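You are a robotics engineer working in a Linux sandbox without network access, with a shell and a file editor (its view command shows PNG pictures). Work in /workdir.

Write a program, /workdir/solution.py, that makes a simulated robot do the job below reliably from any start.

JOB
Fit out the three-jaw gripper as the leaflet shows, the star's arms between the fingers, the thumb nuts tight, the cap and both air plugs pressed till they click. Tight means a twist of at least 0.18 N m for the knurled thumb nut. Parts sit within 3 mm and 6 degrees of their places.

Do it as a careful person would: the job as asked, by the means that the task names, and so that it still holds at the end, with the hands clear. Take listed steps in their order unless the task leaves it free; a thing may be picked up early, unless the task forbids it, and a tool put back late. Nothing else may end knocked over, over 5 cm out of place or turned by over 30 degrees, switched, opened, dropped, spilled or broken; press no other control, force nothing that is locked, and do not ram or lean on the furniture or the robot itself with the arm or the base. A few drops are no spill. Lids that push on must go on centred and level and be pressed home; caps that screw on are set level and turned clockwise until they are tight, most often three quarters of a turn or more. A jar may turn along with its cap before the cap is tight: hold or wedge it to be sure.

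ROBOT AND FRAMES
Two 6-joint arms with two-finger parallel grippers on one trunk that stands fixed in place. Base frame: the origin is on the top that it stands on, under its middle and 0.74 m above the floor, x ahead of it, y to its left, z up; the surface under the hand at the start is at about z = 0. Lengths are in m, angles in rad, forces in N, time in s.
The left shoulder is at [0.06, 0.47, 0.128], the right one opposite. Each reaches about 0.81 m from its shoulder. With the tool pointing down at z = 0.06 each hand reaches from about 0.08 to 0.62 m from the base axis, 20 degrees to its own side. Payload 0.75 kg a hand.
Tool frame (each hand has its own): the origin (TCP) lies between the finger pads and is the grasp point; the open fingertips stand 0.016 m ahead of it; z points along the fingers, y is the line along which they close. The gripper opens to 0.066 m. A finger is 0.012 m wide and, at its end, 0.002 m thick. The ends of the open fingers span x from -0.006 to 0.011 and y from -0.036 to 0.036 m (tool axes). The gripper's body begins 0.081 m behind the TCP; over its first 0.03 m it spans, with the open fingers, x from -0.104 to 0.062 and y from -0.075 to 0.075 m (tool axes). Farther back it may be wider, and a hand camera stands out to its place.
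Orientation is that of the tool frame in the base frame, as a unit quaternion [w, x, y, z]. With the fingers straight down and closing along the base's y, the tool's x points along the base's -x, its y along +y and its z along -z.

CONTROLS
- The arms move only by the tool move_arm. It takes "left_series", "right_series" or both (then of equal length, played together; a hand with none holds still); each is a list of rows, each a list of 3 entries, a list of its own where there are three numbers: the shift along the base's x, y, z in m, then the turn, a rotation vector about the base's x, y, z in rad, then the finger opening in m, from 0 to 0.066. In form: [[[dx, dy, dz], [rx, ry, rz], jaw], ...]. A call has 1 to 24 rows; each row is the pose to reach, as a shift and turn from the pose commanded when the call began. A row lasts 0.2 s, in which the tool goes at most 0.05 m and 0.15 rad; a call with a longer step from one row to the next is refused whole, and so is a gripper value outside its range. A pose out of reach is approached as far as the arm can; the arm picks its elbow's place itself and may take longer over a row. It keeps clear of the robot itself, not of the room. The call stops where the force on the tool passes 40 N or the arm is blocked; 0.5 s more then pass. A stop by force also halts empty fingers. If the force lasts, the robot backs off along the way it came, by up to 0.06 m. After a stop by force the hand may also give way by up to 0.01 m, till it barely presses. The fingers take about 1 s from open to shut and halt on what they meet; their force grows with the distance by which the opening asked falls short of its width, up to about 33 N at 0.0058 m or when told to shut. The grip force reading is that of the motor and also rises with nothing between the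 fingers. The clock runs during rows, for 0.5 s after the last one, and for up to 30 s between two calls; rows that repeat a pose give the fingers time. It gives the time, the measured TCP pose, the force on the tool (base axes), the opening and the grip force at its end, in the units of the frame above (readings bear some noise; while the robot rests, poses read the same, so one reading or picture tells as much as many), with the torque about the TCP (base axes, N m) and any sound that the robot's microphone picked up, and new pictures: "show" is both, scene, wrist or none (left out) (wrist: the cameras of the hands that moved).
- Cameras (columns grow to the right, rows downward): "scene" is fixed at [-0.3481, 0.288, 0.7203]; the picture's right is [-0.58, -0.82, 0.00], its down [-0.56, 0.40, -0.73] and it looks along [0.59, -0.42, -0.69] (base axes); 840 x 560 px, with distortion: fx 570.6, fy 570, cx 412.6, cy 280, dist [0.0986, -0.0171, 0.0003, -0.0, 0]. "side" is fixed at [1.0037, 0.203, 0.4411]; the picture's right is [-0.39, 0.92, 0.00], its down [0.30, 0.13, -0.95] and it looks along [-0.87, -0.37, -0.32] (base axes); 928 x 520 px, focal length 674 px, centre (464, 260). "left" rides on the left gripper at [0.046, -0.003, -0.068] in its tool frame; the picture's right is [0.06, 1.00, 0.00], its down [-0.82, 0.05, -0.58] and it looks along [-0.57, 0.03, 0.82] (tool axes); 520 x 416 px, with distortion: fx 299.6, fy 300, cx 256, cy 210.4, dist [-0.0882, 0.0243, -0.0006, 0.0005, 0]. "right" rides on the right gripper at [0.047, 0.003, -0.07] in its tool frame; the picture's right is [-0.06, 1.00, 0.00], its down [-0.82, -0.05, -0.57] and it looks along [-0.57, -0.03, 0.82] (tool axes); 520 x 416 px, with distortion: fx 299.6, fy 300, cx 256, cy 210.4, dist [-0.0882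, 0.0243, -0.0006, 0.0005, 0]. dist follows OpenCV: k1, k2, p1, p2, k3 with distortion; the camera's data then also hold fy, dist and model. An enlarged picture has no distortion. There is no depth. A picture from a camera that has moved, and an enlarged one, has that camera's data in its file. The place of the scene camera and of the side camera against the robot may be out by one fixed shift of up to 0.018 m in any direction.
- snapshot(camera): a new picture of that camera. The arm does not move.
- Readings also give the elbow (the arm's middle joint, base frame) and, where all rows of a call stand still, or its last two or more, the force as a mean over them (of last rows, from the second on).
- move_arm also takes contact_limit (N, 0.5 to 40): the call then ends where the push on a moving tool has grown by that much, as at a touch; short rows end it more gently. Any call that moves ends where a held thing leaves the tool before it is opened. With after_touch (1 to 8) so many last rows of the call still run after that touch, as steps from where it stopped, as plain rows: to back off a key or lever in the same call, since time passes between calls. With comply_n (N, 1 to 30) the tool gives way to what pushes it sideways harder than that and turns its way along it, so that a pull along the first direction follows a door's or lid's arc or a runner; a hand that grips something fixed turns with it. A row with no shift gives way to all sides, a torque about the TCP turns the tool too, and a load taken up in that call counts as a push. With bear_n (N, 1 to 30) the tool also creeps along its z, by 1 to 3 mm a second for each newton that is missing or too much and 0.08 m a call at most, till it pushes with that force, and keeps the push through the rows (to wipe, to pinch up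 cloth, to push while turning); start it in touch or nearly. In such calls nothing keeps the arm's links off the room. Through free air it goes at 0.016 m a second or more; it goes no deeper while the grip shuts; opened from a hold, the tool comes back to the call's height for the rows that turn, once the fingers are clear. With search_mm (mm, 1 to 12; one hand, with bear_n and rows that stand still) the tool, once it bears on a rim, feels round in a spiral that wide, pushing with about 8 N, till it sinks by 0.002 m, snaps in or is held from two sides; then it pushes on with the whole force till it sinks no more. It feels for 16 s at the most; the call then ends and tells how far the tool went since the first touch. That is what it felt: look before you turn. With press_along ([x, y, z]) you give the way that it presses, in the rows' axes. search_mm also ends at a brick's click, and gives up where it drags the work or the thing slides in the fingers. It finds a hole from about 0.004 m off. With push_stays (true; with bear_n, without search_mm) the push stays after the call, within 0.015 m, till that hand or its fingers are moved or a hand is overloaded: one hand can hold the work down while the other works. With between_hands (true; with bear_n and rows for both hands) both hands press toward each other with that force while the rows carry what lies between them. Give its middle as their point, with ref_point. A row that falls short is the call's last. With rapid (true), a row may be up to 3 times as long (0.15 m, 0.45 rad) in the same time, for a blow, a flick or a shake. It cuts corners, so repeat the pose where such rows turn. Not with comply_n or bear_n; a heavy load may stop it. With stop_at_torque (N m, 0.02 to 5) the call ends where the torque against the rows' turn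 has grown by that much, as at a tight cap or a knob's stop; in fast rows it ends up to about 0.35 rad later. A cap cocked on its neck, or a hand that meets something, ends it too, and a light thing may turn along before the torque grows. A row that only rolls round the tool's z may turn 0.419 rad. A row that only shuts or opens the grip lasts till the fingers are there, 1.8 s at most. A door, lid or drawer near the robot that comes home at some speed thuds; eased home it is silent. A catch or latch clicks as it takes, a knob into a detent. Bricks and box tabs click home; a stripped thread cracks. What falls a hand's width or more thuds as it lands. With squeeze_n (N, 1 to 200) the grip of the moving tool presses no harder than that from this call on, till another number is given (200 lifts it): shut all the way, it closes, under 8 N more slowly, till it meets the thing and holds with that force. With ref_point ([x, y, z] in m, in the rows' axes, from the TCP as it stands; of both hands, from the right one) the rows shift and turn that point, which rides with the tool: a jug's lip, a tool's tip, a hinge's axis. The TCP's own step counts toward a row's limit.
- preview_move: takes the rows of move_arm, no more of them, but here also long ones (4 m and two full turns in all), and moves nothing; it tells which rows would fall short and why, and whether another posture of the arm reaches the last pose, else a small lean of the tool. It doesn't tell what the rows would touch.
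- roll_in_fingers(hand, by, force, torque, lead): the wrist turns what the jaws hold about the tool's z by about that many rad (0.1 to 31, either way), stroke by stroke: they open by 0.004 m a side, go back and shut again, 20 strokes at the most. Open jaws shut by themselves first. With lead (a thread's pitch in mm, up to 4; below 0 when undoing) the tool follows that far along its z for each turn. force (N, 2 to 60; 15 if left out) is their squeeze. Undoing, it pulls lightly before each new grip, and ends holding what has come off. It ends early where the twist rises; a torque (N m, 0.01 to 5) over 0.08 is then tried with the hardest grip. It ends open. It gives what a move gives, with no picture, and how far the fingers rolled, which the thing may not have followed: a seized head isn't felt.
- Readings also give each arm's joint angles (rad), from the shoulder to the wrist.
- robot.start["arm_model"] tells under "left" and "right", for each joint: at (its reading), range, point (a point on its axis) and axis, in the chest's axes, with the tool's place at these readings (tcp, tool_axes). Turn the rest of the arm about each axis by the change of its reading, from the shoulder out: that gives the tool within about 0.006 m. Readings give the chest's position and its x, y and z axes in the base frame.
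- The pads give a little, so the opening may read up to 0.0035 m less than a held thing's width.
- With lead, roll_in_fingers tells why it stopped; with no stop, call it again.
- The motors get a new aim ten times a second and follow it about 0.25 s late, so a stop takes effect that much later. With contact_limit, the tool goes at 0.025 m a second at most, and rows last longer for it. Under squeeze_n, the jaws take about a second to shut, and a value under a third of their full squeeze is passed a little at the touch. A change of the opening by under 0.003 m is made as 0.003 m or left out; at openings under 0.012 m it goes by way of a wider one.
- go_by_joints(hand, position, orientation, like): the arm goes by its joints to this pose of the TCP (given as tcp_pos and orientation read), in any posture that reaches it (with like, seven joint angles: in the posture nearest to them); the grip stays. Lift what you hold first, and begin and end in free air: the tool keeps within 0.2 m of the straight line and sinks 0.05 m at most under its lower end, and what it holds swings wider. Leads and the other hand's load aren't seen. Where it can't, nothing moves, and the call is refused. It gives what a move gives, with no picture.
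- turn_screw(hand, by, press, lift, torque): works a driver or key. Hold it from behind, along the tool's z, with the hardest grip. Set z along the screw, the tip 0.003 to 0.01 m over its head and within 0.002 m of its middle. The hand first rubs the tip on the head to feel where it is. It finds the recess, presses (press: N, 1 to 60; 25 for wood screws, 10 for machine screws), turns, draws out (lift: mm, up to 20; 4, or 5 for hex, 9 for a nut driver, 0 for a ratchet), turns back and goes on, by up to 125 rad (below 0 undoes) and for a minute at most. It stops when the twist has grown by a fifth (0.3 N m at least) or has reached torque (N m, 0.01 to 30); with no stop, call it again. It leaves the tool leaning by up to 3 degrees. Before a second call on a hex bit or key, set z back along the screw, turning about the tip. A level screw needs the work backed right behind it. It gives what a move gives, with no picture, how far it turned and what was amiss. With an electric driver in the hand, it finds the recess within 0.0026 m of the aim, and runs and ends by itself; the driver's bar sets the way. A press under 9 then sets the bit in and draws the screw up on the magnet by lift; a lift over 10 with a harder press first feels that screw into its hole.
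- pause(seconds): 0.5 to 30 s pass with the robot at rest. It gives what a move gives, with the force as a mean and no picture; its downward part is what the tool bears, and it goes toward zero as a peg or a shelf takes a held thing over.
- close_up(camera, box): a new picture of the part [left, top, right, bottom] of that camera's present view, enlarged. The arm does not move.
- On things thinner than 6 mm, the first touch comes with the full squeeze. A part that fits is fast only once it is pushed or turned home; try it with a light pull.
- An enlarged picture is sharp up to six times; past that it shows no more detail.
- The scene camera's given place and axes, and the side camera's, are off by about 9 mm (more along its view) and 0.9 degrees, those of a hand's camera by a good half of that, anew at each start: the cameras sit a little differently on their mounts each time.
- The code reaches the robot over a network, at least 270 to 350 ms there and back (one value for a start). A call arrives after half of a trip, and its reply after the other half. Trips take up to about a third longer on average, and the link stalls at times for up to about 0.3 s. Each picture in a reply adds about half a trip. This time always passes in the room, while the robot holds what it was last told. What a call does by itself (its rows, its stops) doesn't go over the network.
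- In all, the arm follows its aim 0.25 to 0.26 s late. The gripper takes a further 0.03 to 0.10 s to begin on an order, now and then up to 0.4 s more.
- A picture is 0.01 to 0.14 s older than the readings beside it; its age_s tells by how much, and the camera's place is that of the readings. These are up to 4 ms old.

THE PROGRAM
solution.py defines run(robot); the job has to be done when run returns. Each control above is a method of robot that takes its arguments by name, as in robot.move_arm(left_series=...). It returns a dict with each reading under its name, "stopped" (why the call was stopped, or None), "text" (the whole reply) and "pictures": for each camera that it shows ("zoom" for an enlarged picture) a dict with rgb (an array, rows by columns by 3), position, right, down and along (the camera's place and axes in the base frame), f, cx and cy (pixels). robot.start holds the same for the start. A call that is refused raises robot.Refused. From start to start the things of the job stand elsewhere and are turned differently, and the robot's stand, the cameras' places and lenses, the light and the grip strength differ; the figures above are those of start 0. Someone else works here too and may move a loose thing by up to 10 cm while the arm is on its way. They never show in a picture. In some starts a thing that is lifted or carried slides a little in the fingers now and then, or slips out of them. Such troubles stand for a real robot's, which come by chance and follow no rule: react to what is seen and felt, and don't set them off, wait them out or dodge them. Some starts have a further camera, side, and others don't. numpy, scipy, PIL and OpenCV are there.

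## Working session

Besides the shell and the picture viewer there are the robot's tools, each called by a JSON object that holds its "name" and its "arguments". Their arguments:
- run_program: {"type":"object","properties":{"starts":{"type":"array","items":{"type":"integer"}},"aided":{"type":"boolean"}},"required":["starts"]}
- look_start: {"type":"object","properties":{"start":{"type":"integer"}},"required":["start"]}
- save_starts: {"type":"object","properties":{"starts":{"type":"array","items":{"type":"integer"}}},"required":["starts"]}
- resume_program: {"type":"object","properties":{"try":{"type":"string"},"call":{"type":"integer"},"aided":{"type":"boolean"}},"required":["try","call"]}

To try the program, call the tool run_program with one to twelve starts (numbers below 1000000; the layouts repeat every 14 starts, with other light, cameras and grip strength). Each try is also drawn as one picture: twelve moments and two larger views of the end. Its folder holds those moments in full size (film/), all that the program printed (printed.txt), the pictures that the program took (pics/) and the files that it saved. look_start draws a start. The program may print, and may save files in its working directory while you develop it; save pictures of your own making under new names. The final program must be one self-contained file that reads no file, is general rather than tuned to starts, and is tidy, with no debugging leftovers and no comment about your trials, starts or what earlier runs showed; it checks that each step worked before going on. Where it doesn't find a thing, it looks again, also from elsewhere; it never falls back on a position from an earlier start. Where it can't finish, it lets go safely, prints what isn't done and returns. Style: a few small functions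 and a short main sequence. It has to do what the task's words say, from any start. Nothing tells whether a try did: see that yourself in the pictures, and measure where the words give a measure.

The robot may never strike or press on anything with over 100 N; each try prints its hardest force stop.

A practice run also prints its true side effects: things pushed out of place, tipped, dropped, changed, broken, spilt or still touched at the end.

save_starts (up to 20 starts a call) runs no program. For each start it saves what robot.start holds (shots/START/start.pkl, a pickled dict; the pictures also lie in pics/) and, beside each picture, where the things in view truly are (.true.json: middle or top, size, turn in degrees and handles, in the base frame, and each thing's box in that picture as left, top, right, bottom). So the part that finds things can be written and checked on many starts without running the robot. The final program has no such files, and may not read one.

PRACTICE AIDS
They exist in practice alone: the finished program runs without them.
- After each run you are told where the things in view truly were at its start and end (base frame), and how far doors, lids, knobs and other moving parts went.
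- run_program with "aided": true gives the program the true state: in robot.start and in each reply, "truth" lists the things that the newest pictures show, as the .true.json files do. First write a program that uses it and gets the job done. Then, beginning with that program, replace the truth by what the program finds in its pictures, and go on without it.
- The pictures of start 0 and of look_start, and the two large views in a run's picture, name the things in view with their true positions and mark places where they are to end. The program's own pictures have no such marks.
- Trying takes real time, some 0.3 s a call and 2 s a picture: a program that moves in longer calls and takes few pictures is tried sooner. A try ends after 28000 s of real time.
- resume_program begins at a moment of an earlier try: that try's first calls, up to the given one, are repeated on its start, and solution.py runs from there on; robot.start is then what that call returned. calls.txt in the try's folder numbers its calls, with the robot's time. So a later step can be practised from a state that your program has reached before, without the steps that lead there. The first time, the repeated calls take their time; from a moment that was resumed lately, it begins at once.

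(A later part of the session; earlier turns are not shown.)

View /workdir/tmp/a.png

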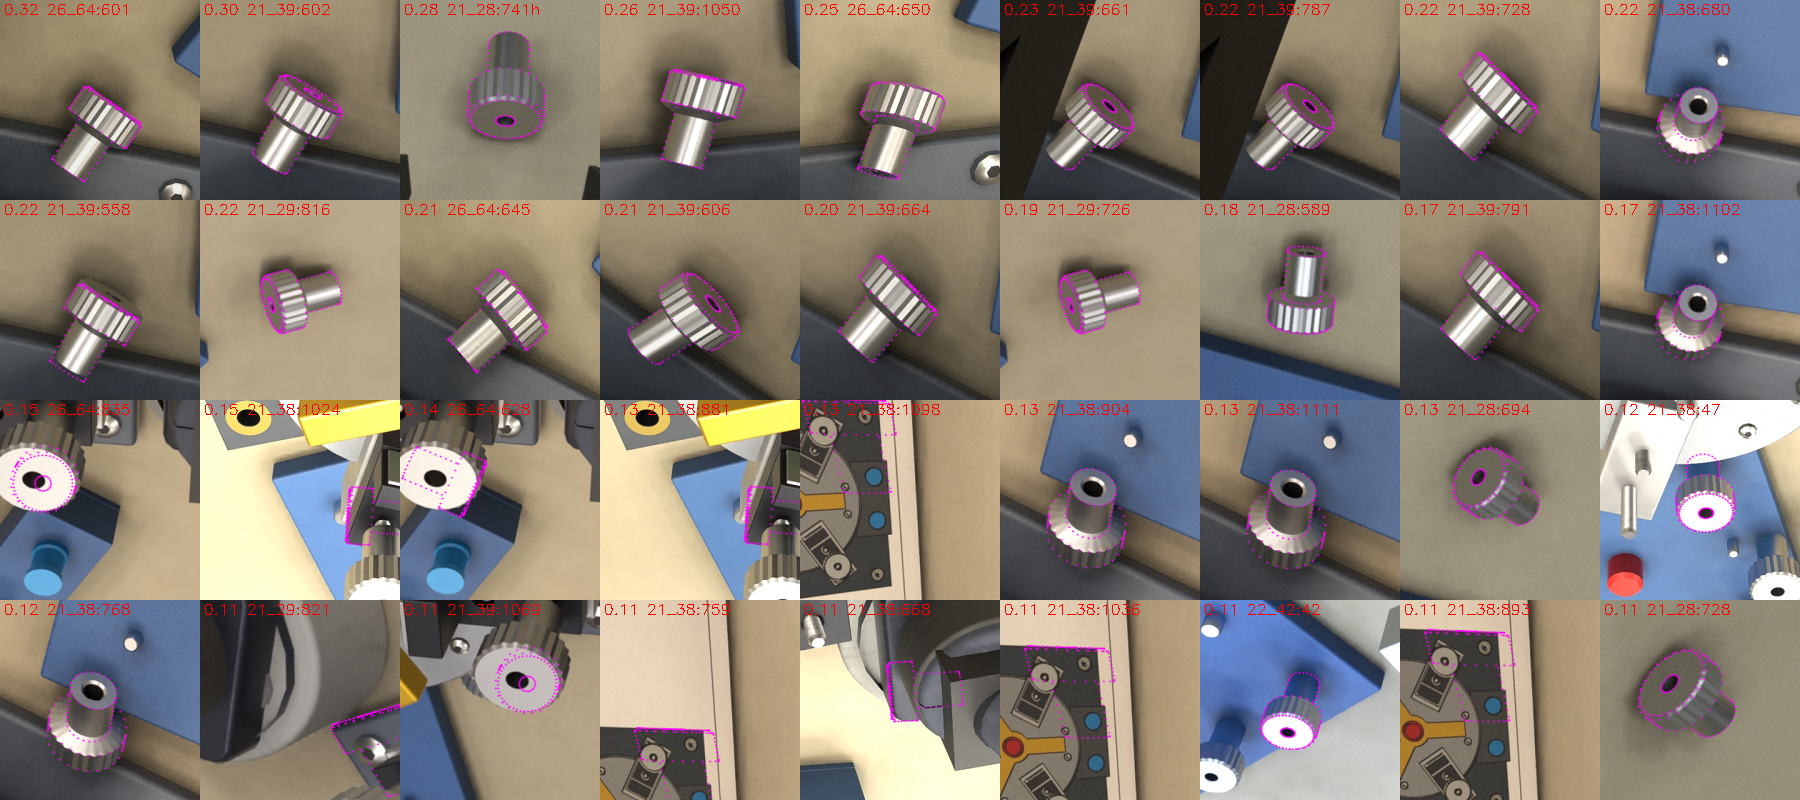

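```bash
cd /workdir && ls dev dev/src && wc -l dev/src/* && cat dev/src/15_parts.py dev/src/20_vision.py
```

```text
dev:
ba.py
build.sh
chuckfit.py
e1.py
e2.py
e3.py
e30.py
e31.py
e32.py
e33.py
e34.py
e35.py
e4.py
e5.py
e6.py
e7.py
e8.py
e9.py
ed.py
grid.py
hooks.py
kin.py
lib0.py
mont.py
off.py
p_tmp.py
refine.py
refine2.py
show.sh
src
src_v1
src_v2
src_v3
src_v4
src_v5
src_v6
sum.sh
t1.py
t10.py
t11.py
t12.py
t13.py
t14.py
t15.py
t16.py
t17.py
t18.py
t19.py
t2.py
t20.py
t21.py
t22.py
t23.py
t24.py
t25.py
t26.py
t27.py
t3.py
t30.py
t31.py
t32.py
t33.py
t34.py
t35.py
t36.py
t37.py
t38.py
t39.py
t4.py
t40.py
t41.py
t42.py
t43.py
t44.py
t45.py
t46.py
t47.py
t48.py
t49.py
t5.py
t50.py
t51.py
t52.py
t53.py
t54.py
t55.py
t56.py
t57.py
t58.py
t6.py
t7.py
t8.py
t9.py
tq.sh
v.py
vis0.py

dev/src:
00_geometry.py
10_models.py
15_parts.py
20_vision.py
30_arm.py
40_calib.py
50_bench.py
60_plan.py
70_work.py
80_screw.py
90_main.py
  176 dev/src/00_geometry.py
   28 dev/src/10_models.py
   74 dev/src/15_parts.py
  160 dev/src/20_vision.py
  268 dev/src/30_arm.py
   75 dev/src/40_calib.py
  132 dev/src/50_bench.py
   84 dev/src/60_plan.py
  185 dev/src/70_work.py
   84 dev/src/80_screw.py
   47 dev/src/90_main.py
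 1313 total
HAND = [box(-34, 34, 75, -111, -81), box(30, 60, 13, -95, -64), box(-104, 34, 26, -200, -84)]
PAD = np.array([3.5, 0, 11])        # the point of the tool that is brought to a part's pinch
TIP = np.array([3.5, 0, 16])        # the middle of the fingers' ends
TRUNK = [rod(48, 0, 50, -15), box(-50, 15, 32, 50, 105),
         Solid(np.r_[circle(-20, 0, 100, 20, 12), circle(-125, 0, 480, 20, 12)][:, :3],
               [line(p[:3], p[:3] + (-105, 0, 380), 50) for p in circle(-20, 0, 100, 20, 12)])]


def down(at, yaw, pitch=0):
    """The pose of a tool that points down, with its camera looking along the heading yaw."""
    return placed(at, yaw, 180 + pitch)


class Part:
    """A kind of part. Its frame has its origin under the hole or stem that it is fitted by.

    turns: how many turns about its z leave it alike
    pinches: the places where fingertips can take it, each with the tool's heading and the width
    rests: the ways in which it can lie on the table, as (roll, pitch) in degrees, upright first
    entry: the height of its origin as it first meets the chuck
    clicks: whether it is pressed home till it clicks
    """

    def __init__(self, name, colour, model, turns, pinches, rests, entry, clicks=False):
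        self.name, self.colour, self.model = name, colour, model
        self.rests, self.entry, self.clicks = rests, entry, clicks
        self.twins = [placed(yaw=yaw) for yaw in range(0, 360, 360 // turns)]
        self.grips = [(down(at, yaw, pitch) @ pose(-PAD), width)
                      for at, yaw, width in pinches for pitch in range(-180, 180, 10)]
        self.leanings = [(0, pitch) for pitch in (35, 55, 110, 130, 150) if turns > 3 and pitch < rests[-1][1]]
        self.points = cloud(model)
        self.middle = self.points.mean(0)
        self.size = 2 * norm(self.points - self.middle, axis=1).max()

    def lowest(self, T):
        return apply(T, self.points)[:, 2].min()

    def lying(self, rest, yaw):
        """Its pose as it rests on the table with its middle over the origin."""
        T = placed(yaw=yaw) @ pose(turn=np.radians([*rest, 0])) @ pose(-self.middle)
        return raised(T, -self.lowest(T))


SPRING = Part("spring", "green", [Tube(8.35, 1.1, 1.4, 16.6)],
              24, [((0, 0, 9.5), 0, 19)], [(0, 0), (0, 90)], 123)
STAR = Part("star", "yellow",
            [rod(14, 0, 12), ring(6, 12)] + [box(10, 47.4, 6.2, .5, 11.5, jaw + 60) for jaw in JAWS],
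            3, [((26, 0, 8), yaw, 13) for yaw in (0, 180)], [(0, 0)], 123)
CAP = Part("cap", "red", [rod(9, 0, 12.1), ring(7, 14.1), ring(3.8, 0, n=24)],
           24, [((0, 0, 8), 0, 18)], [(0, 0), (0, 90), (0, 180)], 123, clicks=True)
FINGER = Part("finger", "black",
              [box(-38.8, 11.9, 10.95, 0, 11.9), box(-37.4, -27.4, 10.9, 11.9, 29.8),
               box(-38.9, -37.4, 9, 13.8, 28.8, n=(1, 14, 6)),
               *[ring(3.6, z, out, n=24) for z in (0, 11.9) for out in (0, -19)]],
              1, [((-12, 0, 8), yaw, 22) for yaw in (0, 180)],
              [(0, 0), (0, -90), (90, 0), (-90, 0), (0, 155)], 113)
FINGER.grips += [(down((-33, 0, 22), yaw, pitch) @ pose(-PAD), 11.5)    # for one that lies on its side
                 for yaw in (90, 270) for pitch in (-50, -40, 40, 50)]
NUT = Part("nut", "other",
           [rod(7.4, 0, 19.2, n=24), rod(13.1, 19.2, 29.1, n=24), ring(12, 30), ring(3.27, 30, n=24)],
           24, [((0, 0, 24), 0, 26)], [(0, 0), (0, 90), (0, 74), (0, 180)], 113)
PLUG = Part("plug", "cyan", [rod(4, 0, 16, n=24), rod(8, 16, 19), rod(6.9, 19, 31, n=24), rod(8, 31, 34)],
            24, [((0, 0, 26), 0, 15)], [(0, 0), (0, 90), (0, 180)], 74.8, clicks=True)

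for kind, length in ((CAP, 14), (NUT, 30), (PLUG, 34)):                 # end to end, for one that is hemmed in
    kind.grips.append((pose((0, 0, length / 2), (np.pi / 2, 0, 0)) @ down((0, 0, 0), 0) @ pose(-PAD), length))

THREAD = 6      # how far a nut is screwed down, at 1 mm a turn
STEPS = [(SPRING, pose((0, 0, 82.4))), (STAR, pose((0, 0, 100.4))), (CAP, pose((0, 0, 112.4))),
         *[(FINGER, placed(yaw=jaw) @ pose((STUD, 0, 90))) for jaw in JAWS],
         *[(NUT, placed(yaw=jaw) @ pose((STUD, 0, 102 + THREAD))) for jaw in JAWS],
         *[(PLUG, placed(yaw=port) @ pose((PORT, 0, 58.8))) for port in PORTS]]


# ---------------------------------------------------------------- pictures

TABLE = np.array([.8, .76, .64])    # the colour that the table is given before colours are told apart
COLOURS = {"table": ((20, .1, .42), (75, .38, 9)), "blue": ((210.5, .3, .15), (245, 2, 9)),
           "green": ((75, .28, .1), (165, 2, 9)), "yellow": ((25, .29, .5), (80, 2, 9)),
           "red": ((-30, .38, .2), (18, 2, 9)), "cyan": ((165, .25, .2), (210.5, 2, 9)),
           "black": ((-30, 0, 0), (330, .5, .42))}      # least and most hue, saturation and value


def grown(mask, pixels):
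    return cv2.dilate(mask.astype(np.uint8), np.ones((2 * pixels + 1,) * 2)) > 0


def blobs(mask):
    """The connected pieces of a mask that are more than specks, the largest first."""
    _, labels, stats, _ = cv2.connectedComponentsWithStats(mask.astype(np.uint8))
    return [labels == k for k in np.argsort(-stats[:, -1]) if k and stats[k, -1] > 11]


class Picture:
    """A picture with its camera's data and colour gradients."""

    def __init__(self, data):
        self.rgb, self.size = data["rgb"], np.array(data["rgb"].shape[1::-1])
        self.focal = np.array([data["f"], data.get("fy", data["f"])])
        self.centre = np.array([data["cx"], data["cy"]])
        self.dist = np.array(data.get("dist", np.zeros(5)), float)
        self.read = framed(data["position"], [data["right"], data["down"], data["along"]])
        soft = cv2.GaussianBlur(16 * np.sqrt(self.rgb.astype(np.float32) + 6), (0, 0), .9)
        self.slopes = [cv2.Sobel(soft, -1, dx, 1 - dx, scale=1 / 8) for dx in (1, 0)]
        self.noise = np.median(norm(self.slopes[0], axis=2))

    def project(self, points):
        q = points[..., :2] / np.maximum(points[..., 2:], 1)
        k1, k2, p1, p2, _ = self.dist
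        r = (q * q).sum(-1, keepdims=True)
        q = q * (1 + r * (k1 + r * k2) + 2 * (q @ [p2, p1])[..., None]) + r * [p2, p1]
        return q * self.focal + self.centre

    def ground(self, camera, height):
        """For each pixel, the point of the world that it shows at a height, and its area there."""
        q = (np.stack(np.meshgrid(*map(np.arange, self.size)), -1) - self.centre) / self.focal
        q = cv2.undistortPoints(q.reshape(-1, 1, 2), np.eye(3), self.dist).reshape(q.shape)
        rays = np.dstack([q, np.ones(q.shape[:2])]) @ camera[:3, :3].T
        depth = (camera[2, 3] - height) / np.maximum(-rays[..., 2], .01)
        return camera[:3, 3] + depth[..., None] * rays, depth ** 2 / self.focal.prod()

    def outline(self, bodies, view):
        """The mask of the pixels that (model, pose) pairs cover, with the world seen as view."""
        mask = np.zeros(self.size[::-1], np.uint8)
        for model, T in bodies:
            for solid in model:
                points = apply(view @ T, cloud([solid]))
                points = points[points[:, 2] > .4 * norm(points, axis=1)]
                if len(points):
                    cv2.fillConvexPoly(mask, cv2.convexHull(self.project(points).astype(np.int32)), 1)
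        return grown(mask, 3)

    def colours(self, table):
        """The mask of each of COLOURS, and of all that is neither table nor blue, given the table's colour."""
        glare = table > 250     # what is overexposed on the table is made up from the blue
        rgb = self.rgb / np.maximum(table, glare * TABLE * table[2] / TABLE[2])
        rgb = np.maximum(rgb, glare * (self.rgb > 250).cumprod(-1) * rgb[..., 2:])
        hsv = cv2.cvtColor(cv2.GaussianBlur(np.float32(rgb * TABLE), (0, 0), .7), cv2.COLOR_RGB2HSV)
        hsv[..., 0] = (hsv[..., 0] + 30) % 360 - 30
        masks = {name: ((hsv >= low) & (hsv < high)).all(-1) for name, (low, high) in COLOURS.items()}
        return {**masks, "other": ~grown(masks["table"] | masks["blue"], 1)}

    def shows(self, pixels):
        return ((pixels > 3) & (pixels < self.size - 4)).all(-1)

    def trace(self, T, samples):
        """The pixels of edge samples, and the edges' normals there."""
        at = self.project(apply(T, samples[:, :3]))
        along = self.project(apply(T, samples[:, :3] + .1 * samples[:, 3:])) - at
        return at, unit(along[:, ::-1] * [1, -1])

    def contrast(self, gx, gy, nx, ny):
        """The gradient along a normal, and from 0 to 1 how clearly it is an edge across it."""
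        across = norm(gx * nx + gy * ny, axis=-1)
        clear = np.maximum(across - 1.5 * norm(gx * ny - gy * nx, axis=-1) - self.noise, 0)
        return across, clear / (clear + 3 * self.noise + 2)

    def peaks(self, at, normal, reach):
        """The offsets and strengths of the picture's edges along each normal."""
        t = np.arange(-reach - 1, reach + 2.)
        grid = (at[:, None] + t[:, None] * normal[:, None]).astype(np.float32)
        g, strength = self.contrast(*(cv2.remap(s, grid, None, cv2.INTER_LINEAR) for s in self.slopes),
                                    *normal.T[:, :, None, None])
        a, b, c = g[:, :-2], g[:, 1:-1], g[:, 2:]
        offset = t[1:-1] + np.clip((c - a) / np.maximum(2 * (2 * b - a - c), 1e-6), -1, 1)
        return offset, strength[:, 1:-1] * ((b > a) & (b >= c))


def fit(picture, model, guess, doubt, reach, covers=(), axes=None):
    """Moves a model from a guessed pose onto the picture's edges, from up to reach mm away.

    Poses are in the camera's frame. doubt is the guess's, in mm and degrees, along the given axes
    or the model's own. Gives the pose and, from 0 to 1, how well its edges are matched in the
    direction where that is worst.
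    """
    axes = np.kron(np.eye(2), (inv(guess) @ (guess if axes is None else axes))[:3, :3])
    T, prior = guess, axes / np.r_[doubt[:3], np.radians(doubt[3:])] ** 2 @ axes.T
    for spread in np.geomspace(max(reach * picture.focal[0] / norm(T[:3, 3]) / 2, 1.5), .7, 6):
        samples = seen_edges(model, T, covers)
        samples = samples[picture.shows(picture.trace(T, samples)[0])]
        if len(samples) < 12:
            return guess, 0.
        at, normal = picture.trace(T, samples)
        offset, strength = picture.peaks(at, normal, int(2.5 * spread + 2))

        def shift(moved):
            return ((picture.project(apply(moved, samples[:, :3])) - at) * normal).sum(1)

        for _ in range(4):
            now = shift(T)
            J = np.stack([(shift(T @ pose(d[:3], d[3:])) - now) / 1e-4 for d in np.eye(6) * 1e-4], 1)
            miss = offset - now[:, None]
            pull = strength * np.exp(-.5 * (miss / spread) ** 2)
            weight = 1 / (pull.sum(1) + .25) / (4 * spread ** 2)
            strayed = inv(guess) @ T
            d = np.linalg.solve(J.T * (weight * pull.sum(1)) @ J + prior,
                                J.T @ (weight * (pull * miss).sum(1))
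                                - prior @ np.r_[strayed[:3, 3], rotvec(strayed)])
            T = T @ pose(d[:3], d[3:])
    matched = (strength * (abs(miss) < 1.2)).max(1)
    return T, np.linalg.eigvals(inv(normal.T @ normal + np.eye(2)) @ (normal.T * matched) @ normal).real.min()


def search(picture, model, guesses, shifts, blur, keep=4):
    """The best of the guessed poses, each moved by its best shift (camera's axes), by edge match."""
    width = max(blur * picture.focal[0] / norm(guesses[0][:3, 3]), 1.5)
    disc = cv2.getStructuringElement(cv2.MORPH_ELLIPSE, (2 * int(width) + 1,) * 2)
    maps = np.array([cv2.GaussianBlur(cv2.dilate(picture.contrast(*picture.slopes, *n)[1], disc),
                                      (0, 0), width / 2)
                     for n in circle(0, 0, 0, 1, 16)[:8, :2].tolist()])
    maps -= .5 * maps.mean(0)
    found = []
    for T in guesses:
        samples = seen_edges(model, T)
        samples = samples[::len(samples) // 200 + 1]
        way = np.rint(heading(picture.trace(T, samples)[1].T) / 22.5).astype(int) % 8
        at = picture.project(apply(T, samples[:, :3]) + shifts[:, None])
        shown = picture.shows(at)
        at = np.rint(at * shown[..., None]).astype(int)
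        match = (maps[way, at[..., 1], at[..., 0]] * shown).mean(1)
        found.append((match.max(), pose(shifts[match.argmax()]) @ T))
    return [T for _, T in sorted(found, key=lambda one: -one[0])[:keep]]


def grid(T, span, step):
    """Shifts that cover a square in the xy plane of a pose."""
    side = np.arange(-span, span + 1e-6, step)
    return np.array([(x, y, 0) for x in side for y in side]) @ T[:3, :3].T


def best(fits):
    return max(fits, key=lambda one: one[1])
```

```bash
cd /workdir && cat dev/src/50_bench.py dev/src/90_main.py; cat dev/t58.py; cat dev/t57.py
```

```text
# ---------------------------------------------------------------- finding the parts

NEAR, FAR = np.array([-225, -560]), np.array([345, 560])    # the table in front of the leaflet
CELLS = np.moveaxis(np.mgrid[NEAR[0]:FAR[0]:4, NEAR[1]:FAR[1]:4, 6:7][..., 0], 0, -1).astype(float)
VIEWS = [[(80, 230), (50, 230), (65, 140)], [(65, 360), (100, 300), (30, 360), (110, 150), (10, 170)]]


class Thing:
    """A part that lies somewhere."""

    def __init__(self, part, T):
        self.part, self.pose = part, T
        self.middle, self.body = apply(T, part.middle), (part.model, T)


class Bench:
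    """What is known of the table, and which arm works over it."""

    def __init__(self, arms):
        self.arms, self.arm = arms, arms[-1]
        left, right = (arm.shoulder for arm in arms)
        middle = np.mean([arm.pivots[1] for arm in arms], 0)
        self.base = placed((left + right) / 2, heading(left - right) - 90) @ pose(-middle)
        self.loose, self.fitted = [], []
        self.vain = []                                      # poses at which a hand failed to grip
        self.ground = np.full(CELLS.shape[:2], np.nan)      # how high each cell seems to be covered

    @property
    def clicked(self):
        return any(arm.clicked for arm in self.arms)

    def use(self, arm):
        if arm is not self.arm:
            self.arm.park()
        self.arm, arm.base = arm, arm.mean_base
        return arm

    def fixtures(self):
        return [(CHUCK, np.eye(4)), (TRUNK, self.base)] + [thing.body for thing in self.fitted]

    def loose_ones(self, part):
        return [thing for thing in self.loose if thing.part is part]

    def missing(self, part):
        known = [thing.part for thing in self.loose + self.fitted]
        return [kind for kind, _ in STEPS].count(part) > known.count(part)


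def likeliest(arm, picture, part, tries, reach, bodies, axes):
    """Fits a part from several (guess, doubt, favour) tries, with poses in the camera's frame.

    Gives the likeliest pose in the world, how well its edges match, and from 0 to 1 how much more
    of the part's colour lies within its outline than round it.
    """
    coloured, covers, found = picture.colours(arm.table)[part.colour], arm.covers(bodies), []
    for guess, doubt, favour in tries:
        T, match = fit(picture, part.model, guess, doubt, reach, covers, axes)
        body = picture.outline([(part.model, T)], np.eye(4))
        border = grown(body, int(4 * picture.focal[0] / norm(T[:3, 3]))) & ~body
        colour = max(np.subtract(*((coloured & area).sum() / (area.sum() + 1) for area in (body, border))), 0)
        T = arm.camera @ T
        likely = favour * match * (colour + .4) ** 2 / (1 + (min(part.lowest(T), 0) / 10) ** 2)
        found.append(((T, match, colour), likely))
    return best(found)[0]


def recognise(bench, part, at, floor, expected=None):
    """The part near a point, from a close-up, whichever way it lies on a floor that high, or None."""
    arm, tries = bench.arm, []
    picture, view = arm.look(at, part.size + 40), inv(arm.camera)
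    level, leaning = (8, 8, 8, .03, .03, 8), (8, 8, 8, 15, 15, 8)
    for rests, favour in ((part.rests[:1], 1.1), (part.rests[1:], .9), (part.leanings, None)):
        guesses = [view @ pose((at[0], at[1], floor)) @ part.lying(rest, yaw) for rest in rests
                   for yaw in range(0, 360 // (1 if rest[1] % 180 else len(part.twins)), 10)]
        found = search(picture, part.model, guesses, grid(view, 24, 2), 2, 3) if rests else []
        tries += [(T, level, favour) for T in found if favour] + [(T, leaning, .75) for T in found]
    if expected is not None:
        for T in search(picture, part.model, [view @ expected], grid(view, 14, 1), 1):
            tries += [(T, level, 1.15), (T, leaning, .8)]
    T, match, colour = likeliest(arm, picture, part, tries, 5, bench.fixtures(), view)
    if match < .2 or match * (colour + .3 * (expected is not None)) < .17:
        return None
    ray = T[:3, 3] - arm.camera[:3, 3]
    return Thing(part, pose(ray / ray[2] * max(-part.lowest(T), 0)) @ T)


def scan(bench):
    """Takes a wide picture, looks closely at what may be missing parts, and maps the ground."""
    arm = bench.arm
    picture, view = arm.look(), inv(arm.camera)
    spots, areas = picture.ground(arm.camera, 18)
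    table = ((spots[..., :2] > NEAR) & (spots[..., :2] < FAR)).all(-1) & (areas < 3)
    free = table & ~picture.outline(bench.fixtures(), view)
    shades = picture.rgb[free]
    arm.table = np.median(shades[shades[:, 1] > np.percentile(shades[:, 1], 90) / 2], 0)
    masks = picture.colours(arm.table)
    rim = grown(np.pad(~np.ones(picture.size[::-1] - 2, bool), 1, constant_values=True), 1)
    for blob in blobs(masks["black"] & ~picture.outline(bench.fixtures(), view)):
        if (blob & rim).any():
            rim = rim | grown(blob, 2)
    rim |= picture.outline(arm.covers(), np.eye(4))
    free &= ~picture.outline([thing.body for thing in bench.loose], view)
    for part in (STAR, SPRING, CAP, PLUG, FINGER, NUT):
        for blob in blobs(grown(masks[part.colour], 1) & free & ~rim)[:8]:
            while bench.missing(part) and .04 < areas[blob & free].sum() / part.size ** 2 < 3:
                if (grown(blob, 1) & rim).any():
                    break
                thing = recognise(bench, part, spots[blob & free].mean(0), 6)
                if not thing or any(norm(thing.middle - other.middle) < 12 for other in bench.loose):
                    break
                bench.loose.append(thing)
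                free &= ~picture.outline([thing.body], view)
    heights = np.where(masks["table"], 0, np.where(masks["other"], 20, 9)).astype(np.float32)
    heights[~free | rim] = np.nan
    cells = apply(view, CELLS)
    seen = cv2.remap(heights, picture.project(cells).astype(np.float32), None, cv2.INTER_NEAREST,
                     borderValue=np.nan)
    np.copyto(bench.ground, seen, where=np.isfinite(seen) & (cells[..., 2] > 0))


def survey(bench, wanted):
    """Looks over the table, from more and more places, until there is a part of the wanted kind."""
    for views in VIEWS:
        for arm in sorted(bench.arms, key=lambda arm: arm is not bench.arm):
            for swing, out in views:
                if bench.loose_ones(wanted) and (views is not VIEWS[0] or bench.fitted):
                    return
                bench.use(arm).jaw = OPEN
                arm.travel(arm.around(swing, out, 305))
                scan(bench)


# ---------------------------------------------------------------- the job

def do_step(bench, part, goal):
    """Fits one part, with several goes at it."""
    travel, there, failure = THREAD * (part is NUT), False, None
    final = raised(goal, -travel)
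    for arm in bench.arms:
        arm.clicked = False
    for _ in range(10):
        try:
            if failure:
                print(f"Trying again: {failure}.")
                free_hand(bench)
                overlook(bench)
                there, failure = seated(bench, part, goal, travel), None
            there = there or bring(bench, part, goal)
            if there and part.clicks and not bench.clicked:
                press_home(bench, part, goal)
            if there and travel:
                screw(bench, final)
                if not seated(bench, part, final):
                    raise Failed("the nut is not down on its finger")
            if there:
                return bench.fitted.append(Thing(part, final))
        except Failed as error:
            failure = error
    raise Failed(f"the {part.name} could not be fitted")


def run(robot):
    left, right = Arm(robot, "left"), Arm(robot, "right")
    bench, todo = None, list(STEPS)
    try:
        right.park()
        calibrate(left, None)
        left.park()
        calibrate(right, left)
        bench = Bench((left, right))
        while todo:
            do_step(bench, *todo[0])
            del todo[0]
    except Failed as failure:
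        print(f"Stopped: {failure}. Not fitted: {', '.join(part.name for part, _ in todo)}.")
    if bench:
        with suppress(Failed):
            free_hand(bench)
            bench.arm.park()
from off import *
D=pickle.load(open('/workdir/tmp/nuts2.pkl','rb'))
def pick(x,cf):
    b=max(x['F'],key=lambda F:F['f']*F['m']*(cf(F['c'])+.4)**2/(1+(min(F['low'],0)/10)**2)); c=cf(b['c'])
    return b,c,b['m']*(c+.3*x['hover'])
for keys in (['old'],['grey','g5'],['grey2','g2'],['grey2','g3'],['grey2','g4'],['grey','g4']):
    cf=lambda c:max(c[k] for k in keys); un=[]; ch=[]; tr=[]
    for x in D:
        b,c,s=pick(x,cf); tag=f"{x['R'][15:].replace('start','')}:{x['n']}{'h'*int(x['hover'])}"
        if x['old'] is None: un.append((s,f"{tag}@{x['at'][0]:.0f},{x['at'][1]:.0f}",x,b))
        elif abs(lean(b['W'])-x['old'][1])>8 or s<.17: ch.append(f"{tag} {x['old'][1]:.0f}>{lean(b['W']):.0f} {s:.2f}")
        elif not x['hover']: tr.append(s)
    un.sort(key=lambda u:-u[0]); print(keys,len(un),'changed',ch,np.sort(tr)[:8]); print('   ',' '.join(f'{s*100:.0f}' for s,*t in un[:36]))
    if keys==sys.argv[1:]:
        ims=[]
        for s,t,x,b in un[:36]:
            d=loadp(f"{x['R']}/p{x['n']:04d}.pkl"); im=draw(d['P'],[(NUT.model,inv(d['cam'])@b['W'])],1,cov(d))[48:368,100:420]; im=cv2.resize(im,(200,200),interpolation=cv2.INTER_AREA); cv2.putText(im,'%.2f %s'%(s,t.split('@')[0]),(3,14),0,.5,(0,0,255),1); ims.append(im)
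        cv2.imwrite('/workdir/tmp/a.png',np.vstack([np.hstack(ims[i:i+9]) for i in range(0,36,9)]))
from off import *
import t36
D=pickle.load(open('/workdir/tmp/nuts.pkl','rb'))
def masks(P,table,px):
    glare = table > 250
    rgb = P.rgb / np.maximum(table, glare * TABLE * table[2] / TABLE[2])
    rgb = np.maximum(rgb, glare * (P.rgb > 250).cumprod(-1) * rgb[..., 2:])
    hsv = cv2.cvtColor(cv2.GaussianBlur(np.float32(rgb * TABLE), (0, 0), .7), cv2.COLOR_RGB2HSV)
    M=P.colours(table); h,s,v=hsv.transpose(2,0,1)
    g=np.sqrt((P.slopes[0]**2+P.slopes[1]**2).sum(2))
    o={'old':M['other']}
    o['bright']=M['other']&~grown(v<.5,1)
    grey=M['other']&~grown(M['green']|M['red']|M['cyan']|M['yellow']&(s>.45),3)
    o['grey']=grey; o['g5']=grown(grey&~grown(v<.5,1),5)
    o['grey2']=~grown(M['table']|M['blue'],1)&(s<.3)
    o['g2']=grown((s<.12)&(v>.55),5)
    o['g3']=grown((s<.2)&(v>.55)&~M['table'],4)
    o['g4']=grown((s<.1)&(v>.5),6)
    return o
rows=[];ims=[]
for x in D:
    d=loadp(f"{x['R']}/p{x['n']:04d}.pkl"); P=d['P']; B=t36.B(d)
    px=P.focal[0]/norm(x['C'][0][0][:3,3]); M=masks(P,d['table'],px); x['F']=[]; hand=P.outline(B.arm.covers(),np.eye(4)); M={k:v&~hand for k,v in M.items()}
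    known=P.outline(B.fixtures(),inv(d['cam']))
    for T,m,f in x['C']:
        body=P.outline([(NUT.model,T)],np.eye(4)); border=grown(body,int(4*px))&~body; W=d['cam']@T
        c={k:max((v&body).sum()/(body.sum()+1)-(v&border).sum()/(border.sum()+1),0) for k,v in M.items()}
        x['F'].append(dict(W=W,m=m,f=f,low=NUT.lowest(W),c=c))
    if x['R'].endswith('64') and x['n'] in (601,645,650,600,612,628) or (x['old'] and x['old'][1]>20 and len(ims)<3):
        ims.append(np.vstack([cv2.resize(a,None,fx=.4,fy=.4,interpolation=cv2.INTER_AREA) for a in [P.rgb[:,:,::-1]]+[np.dstack([M[k]*np.uint8(255)]*3) for k in ('grey','g5','grey2','g2')]]))
pickle.dump(D,open('/workdir/tmp/nuts2.pkl','wb')); cv2.imwrite('/workdir/tmp/a.png',np.hstack(ims))
```

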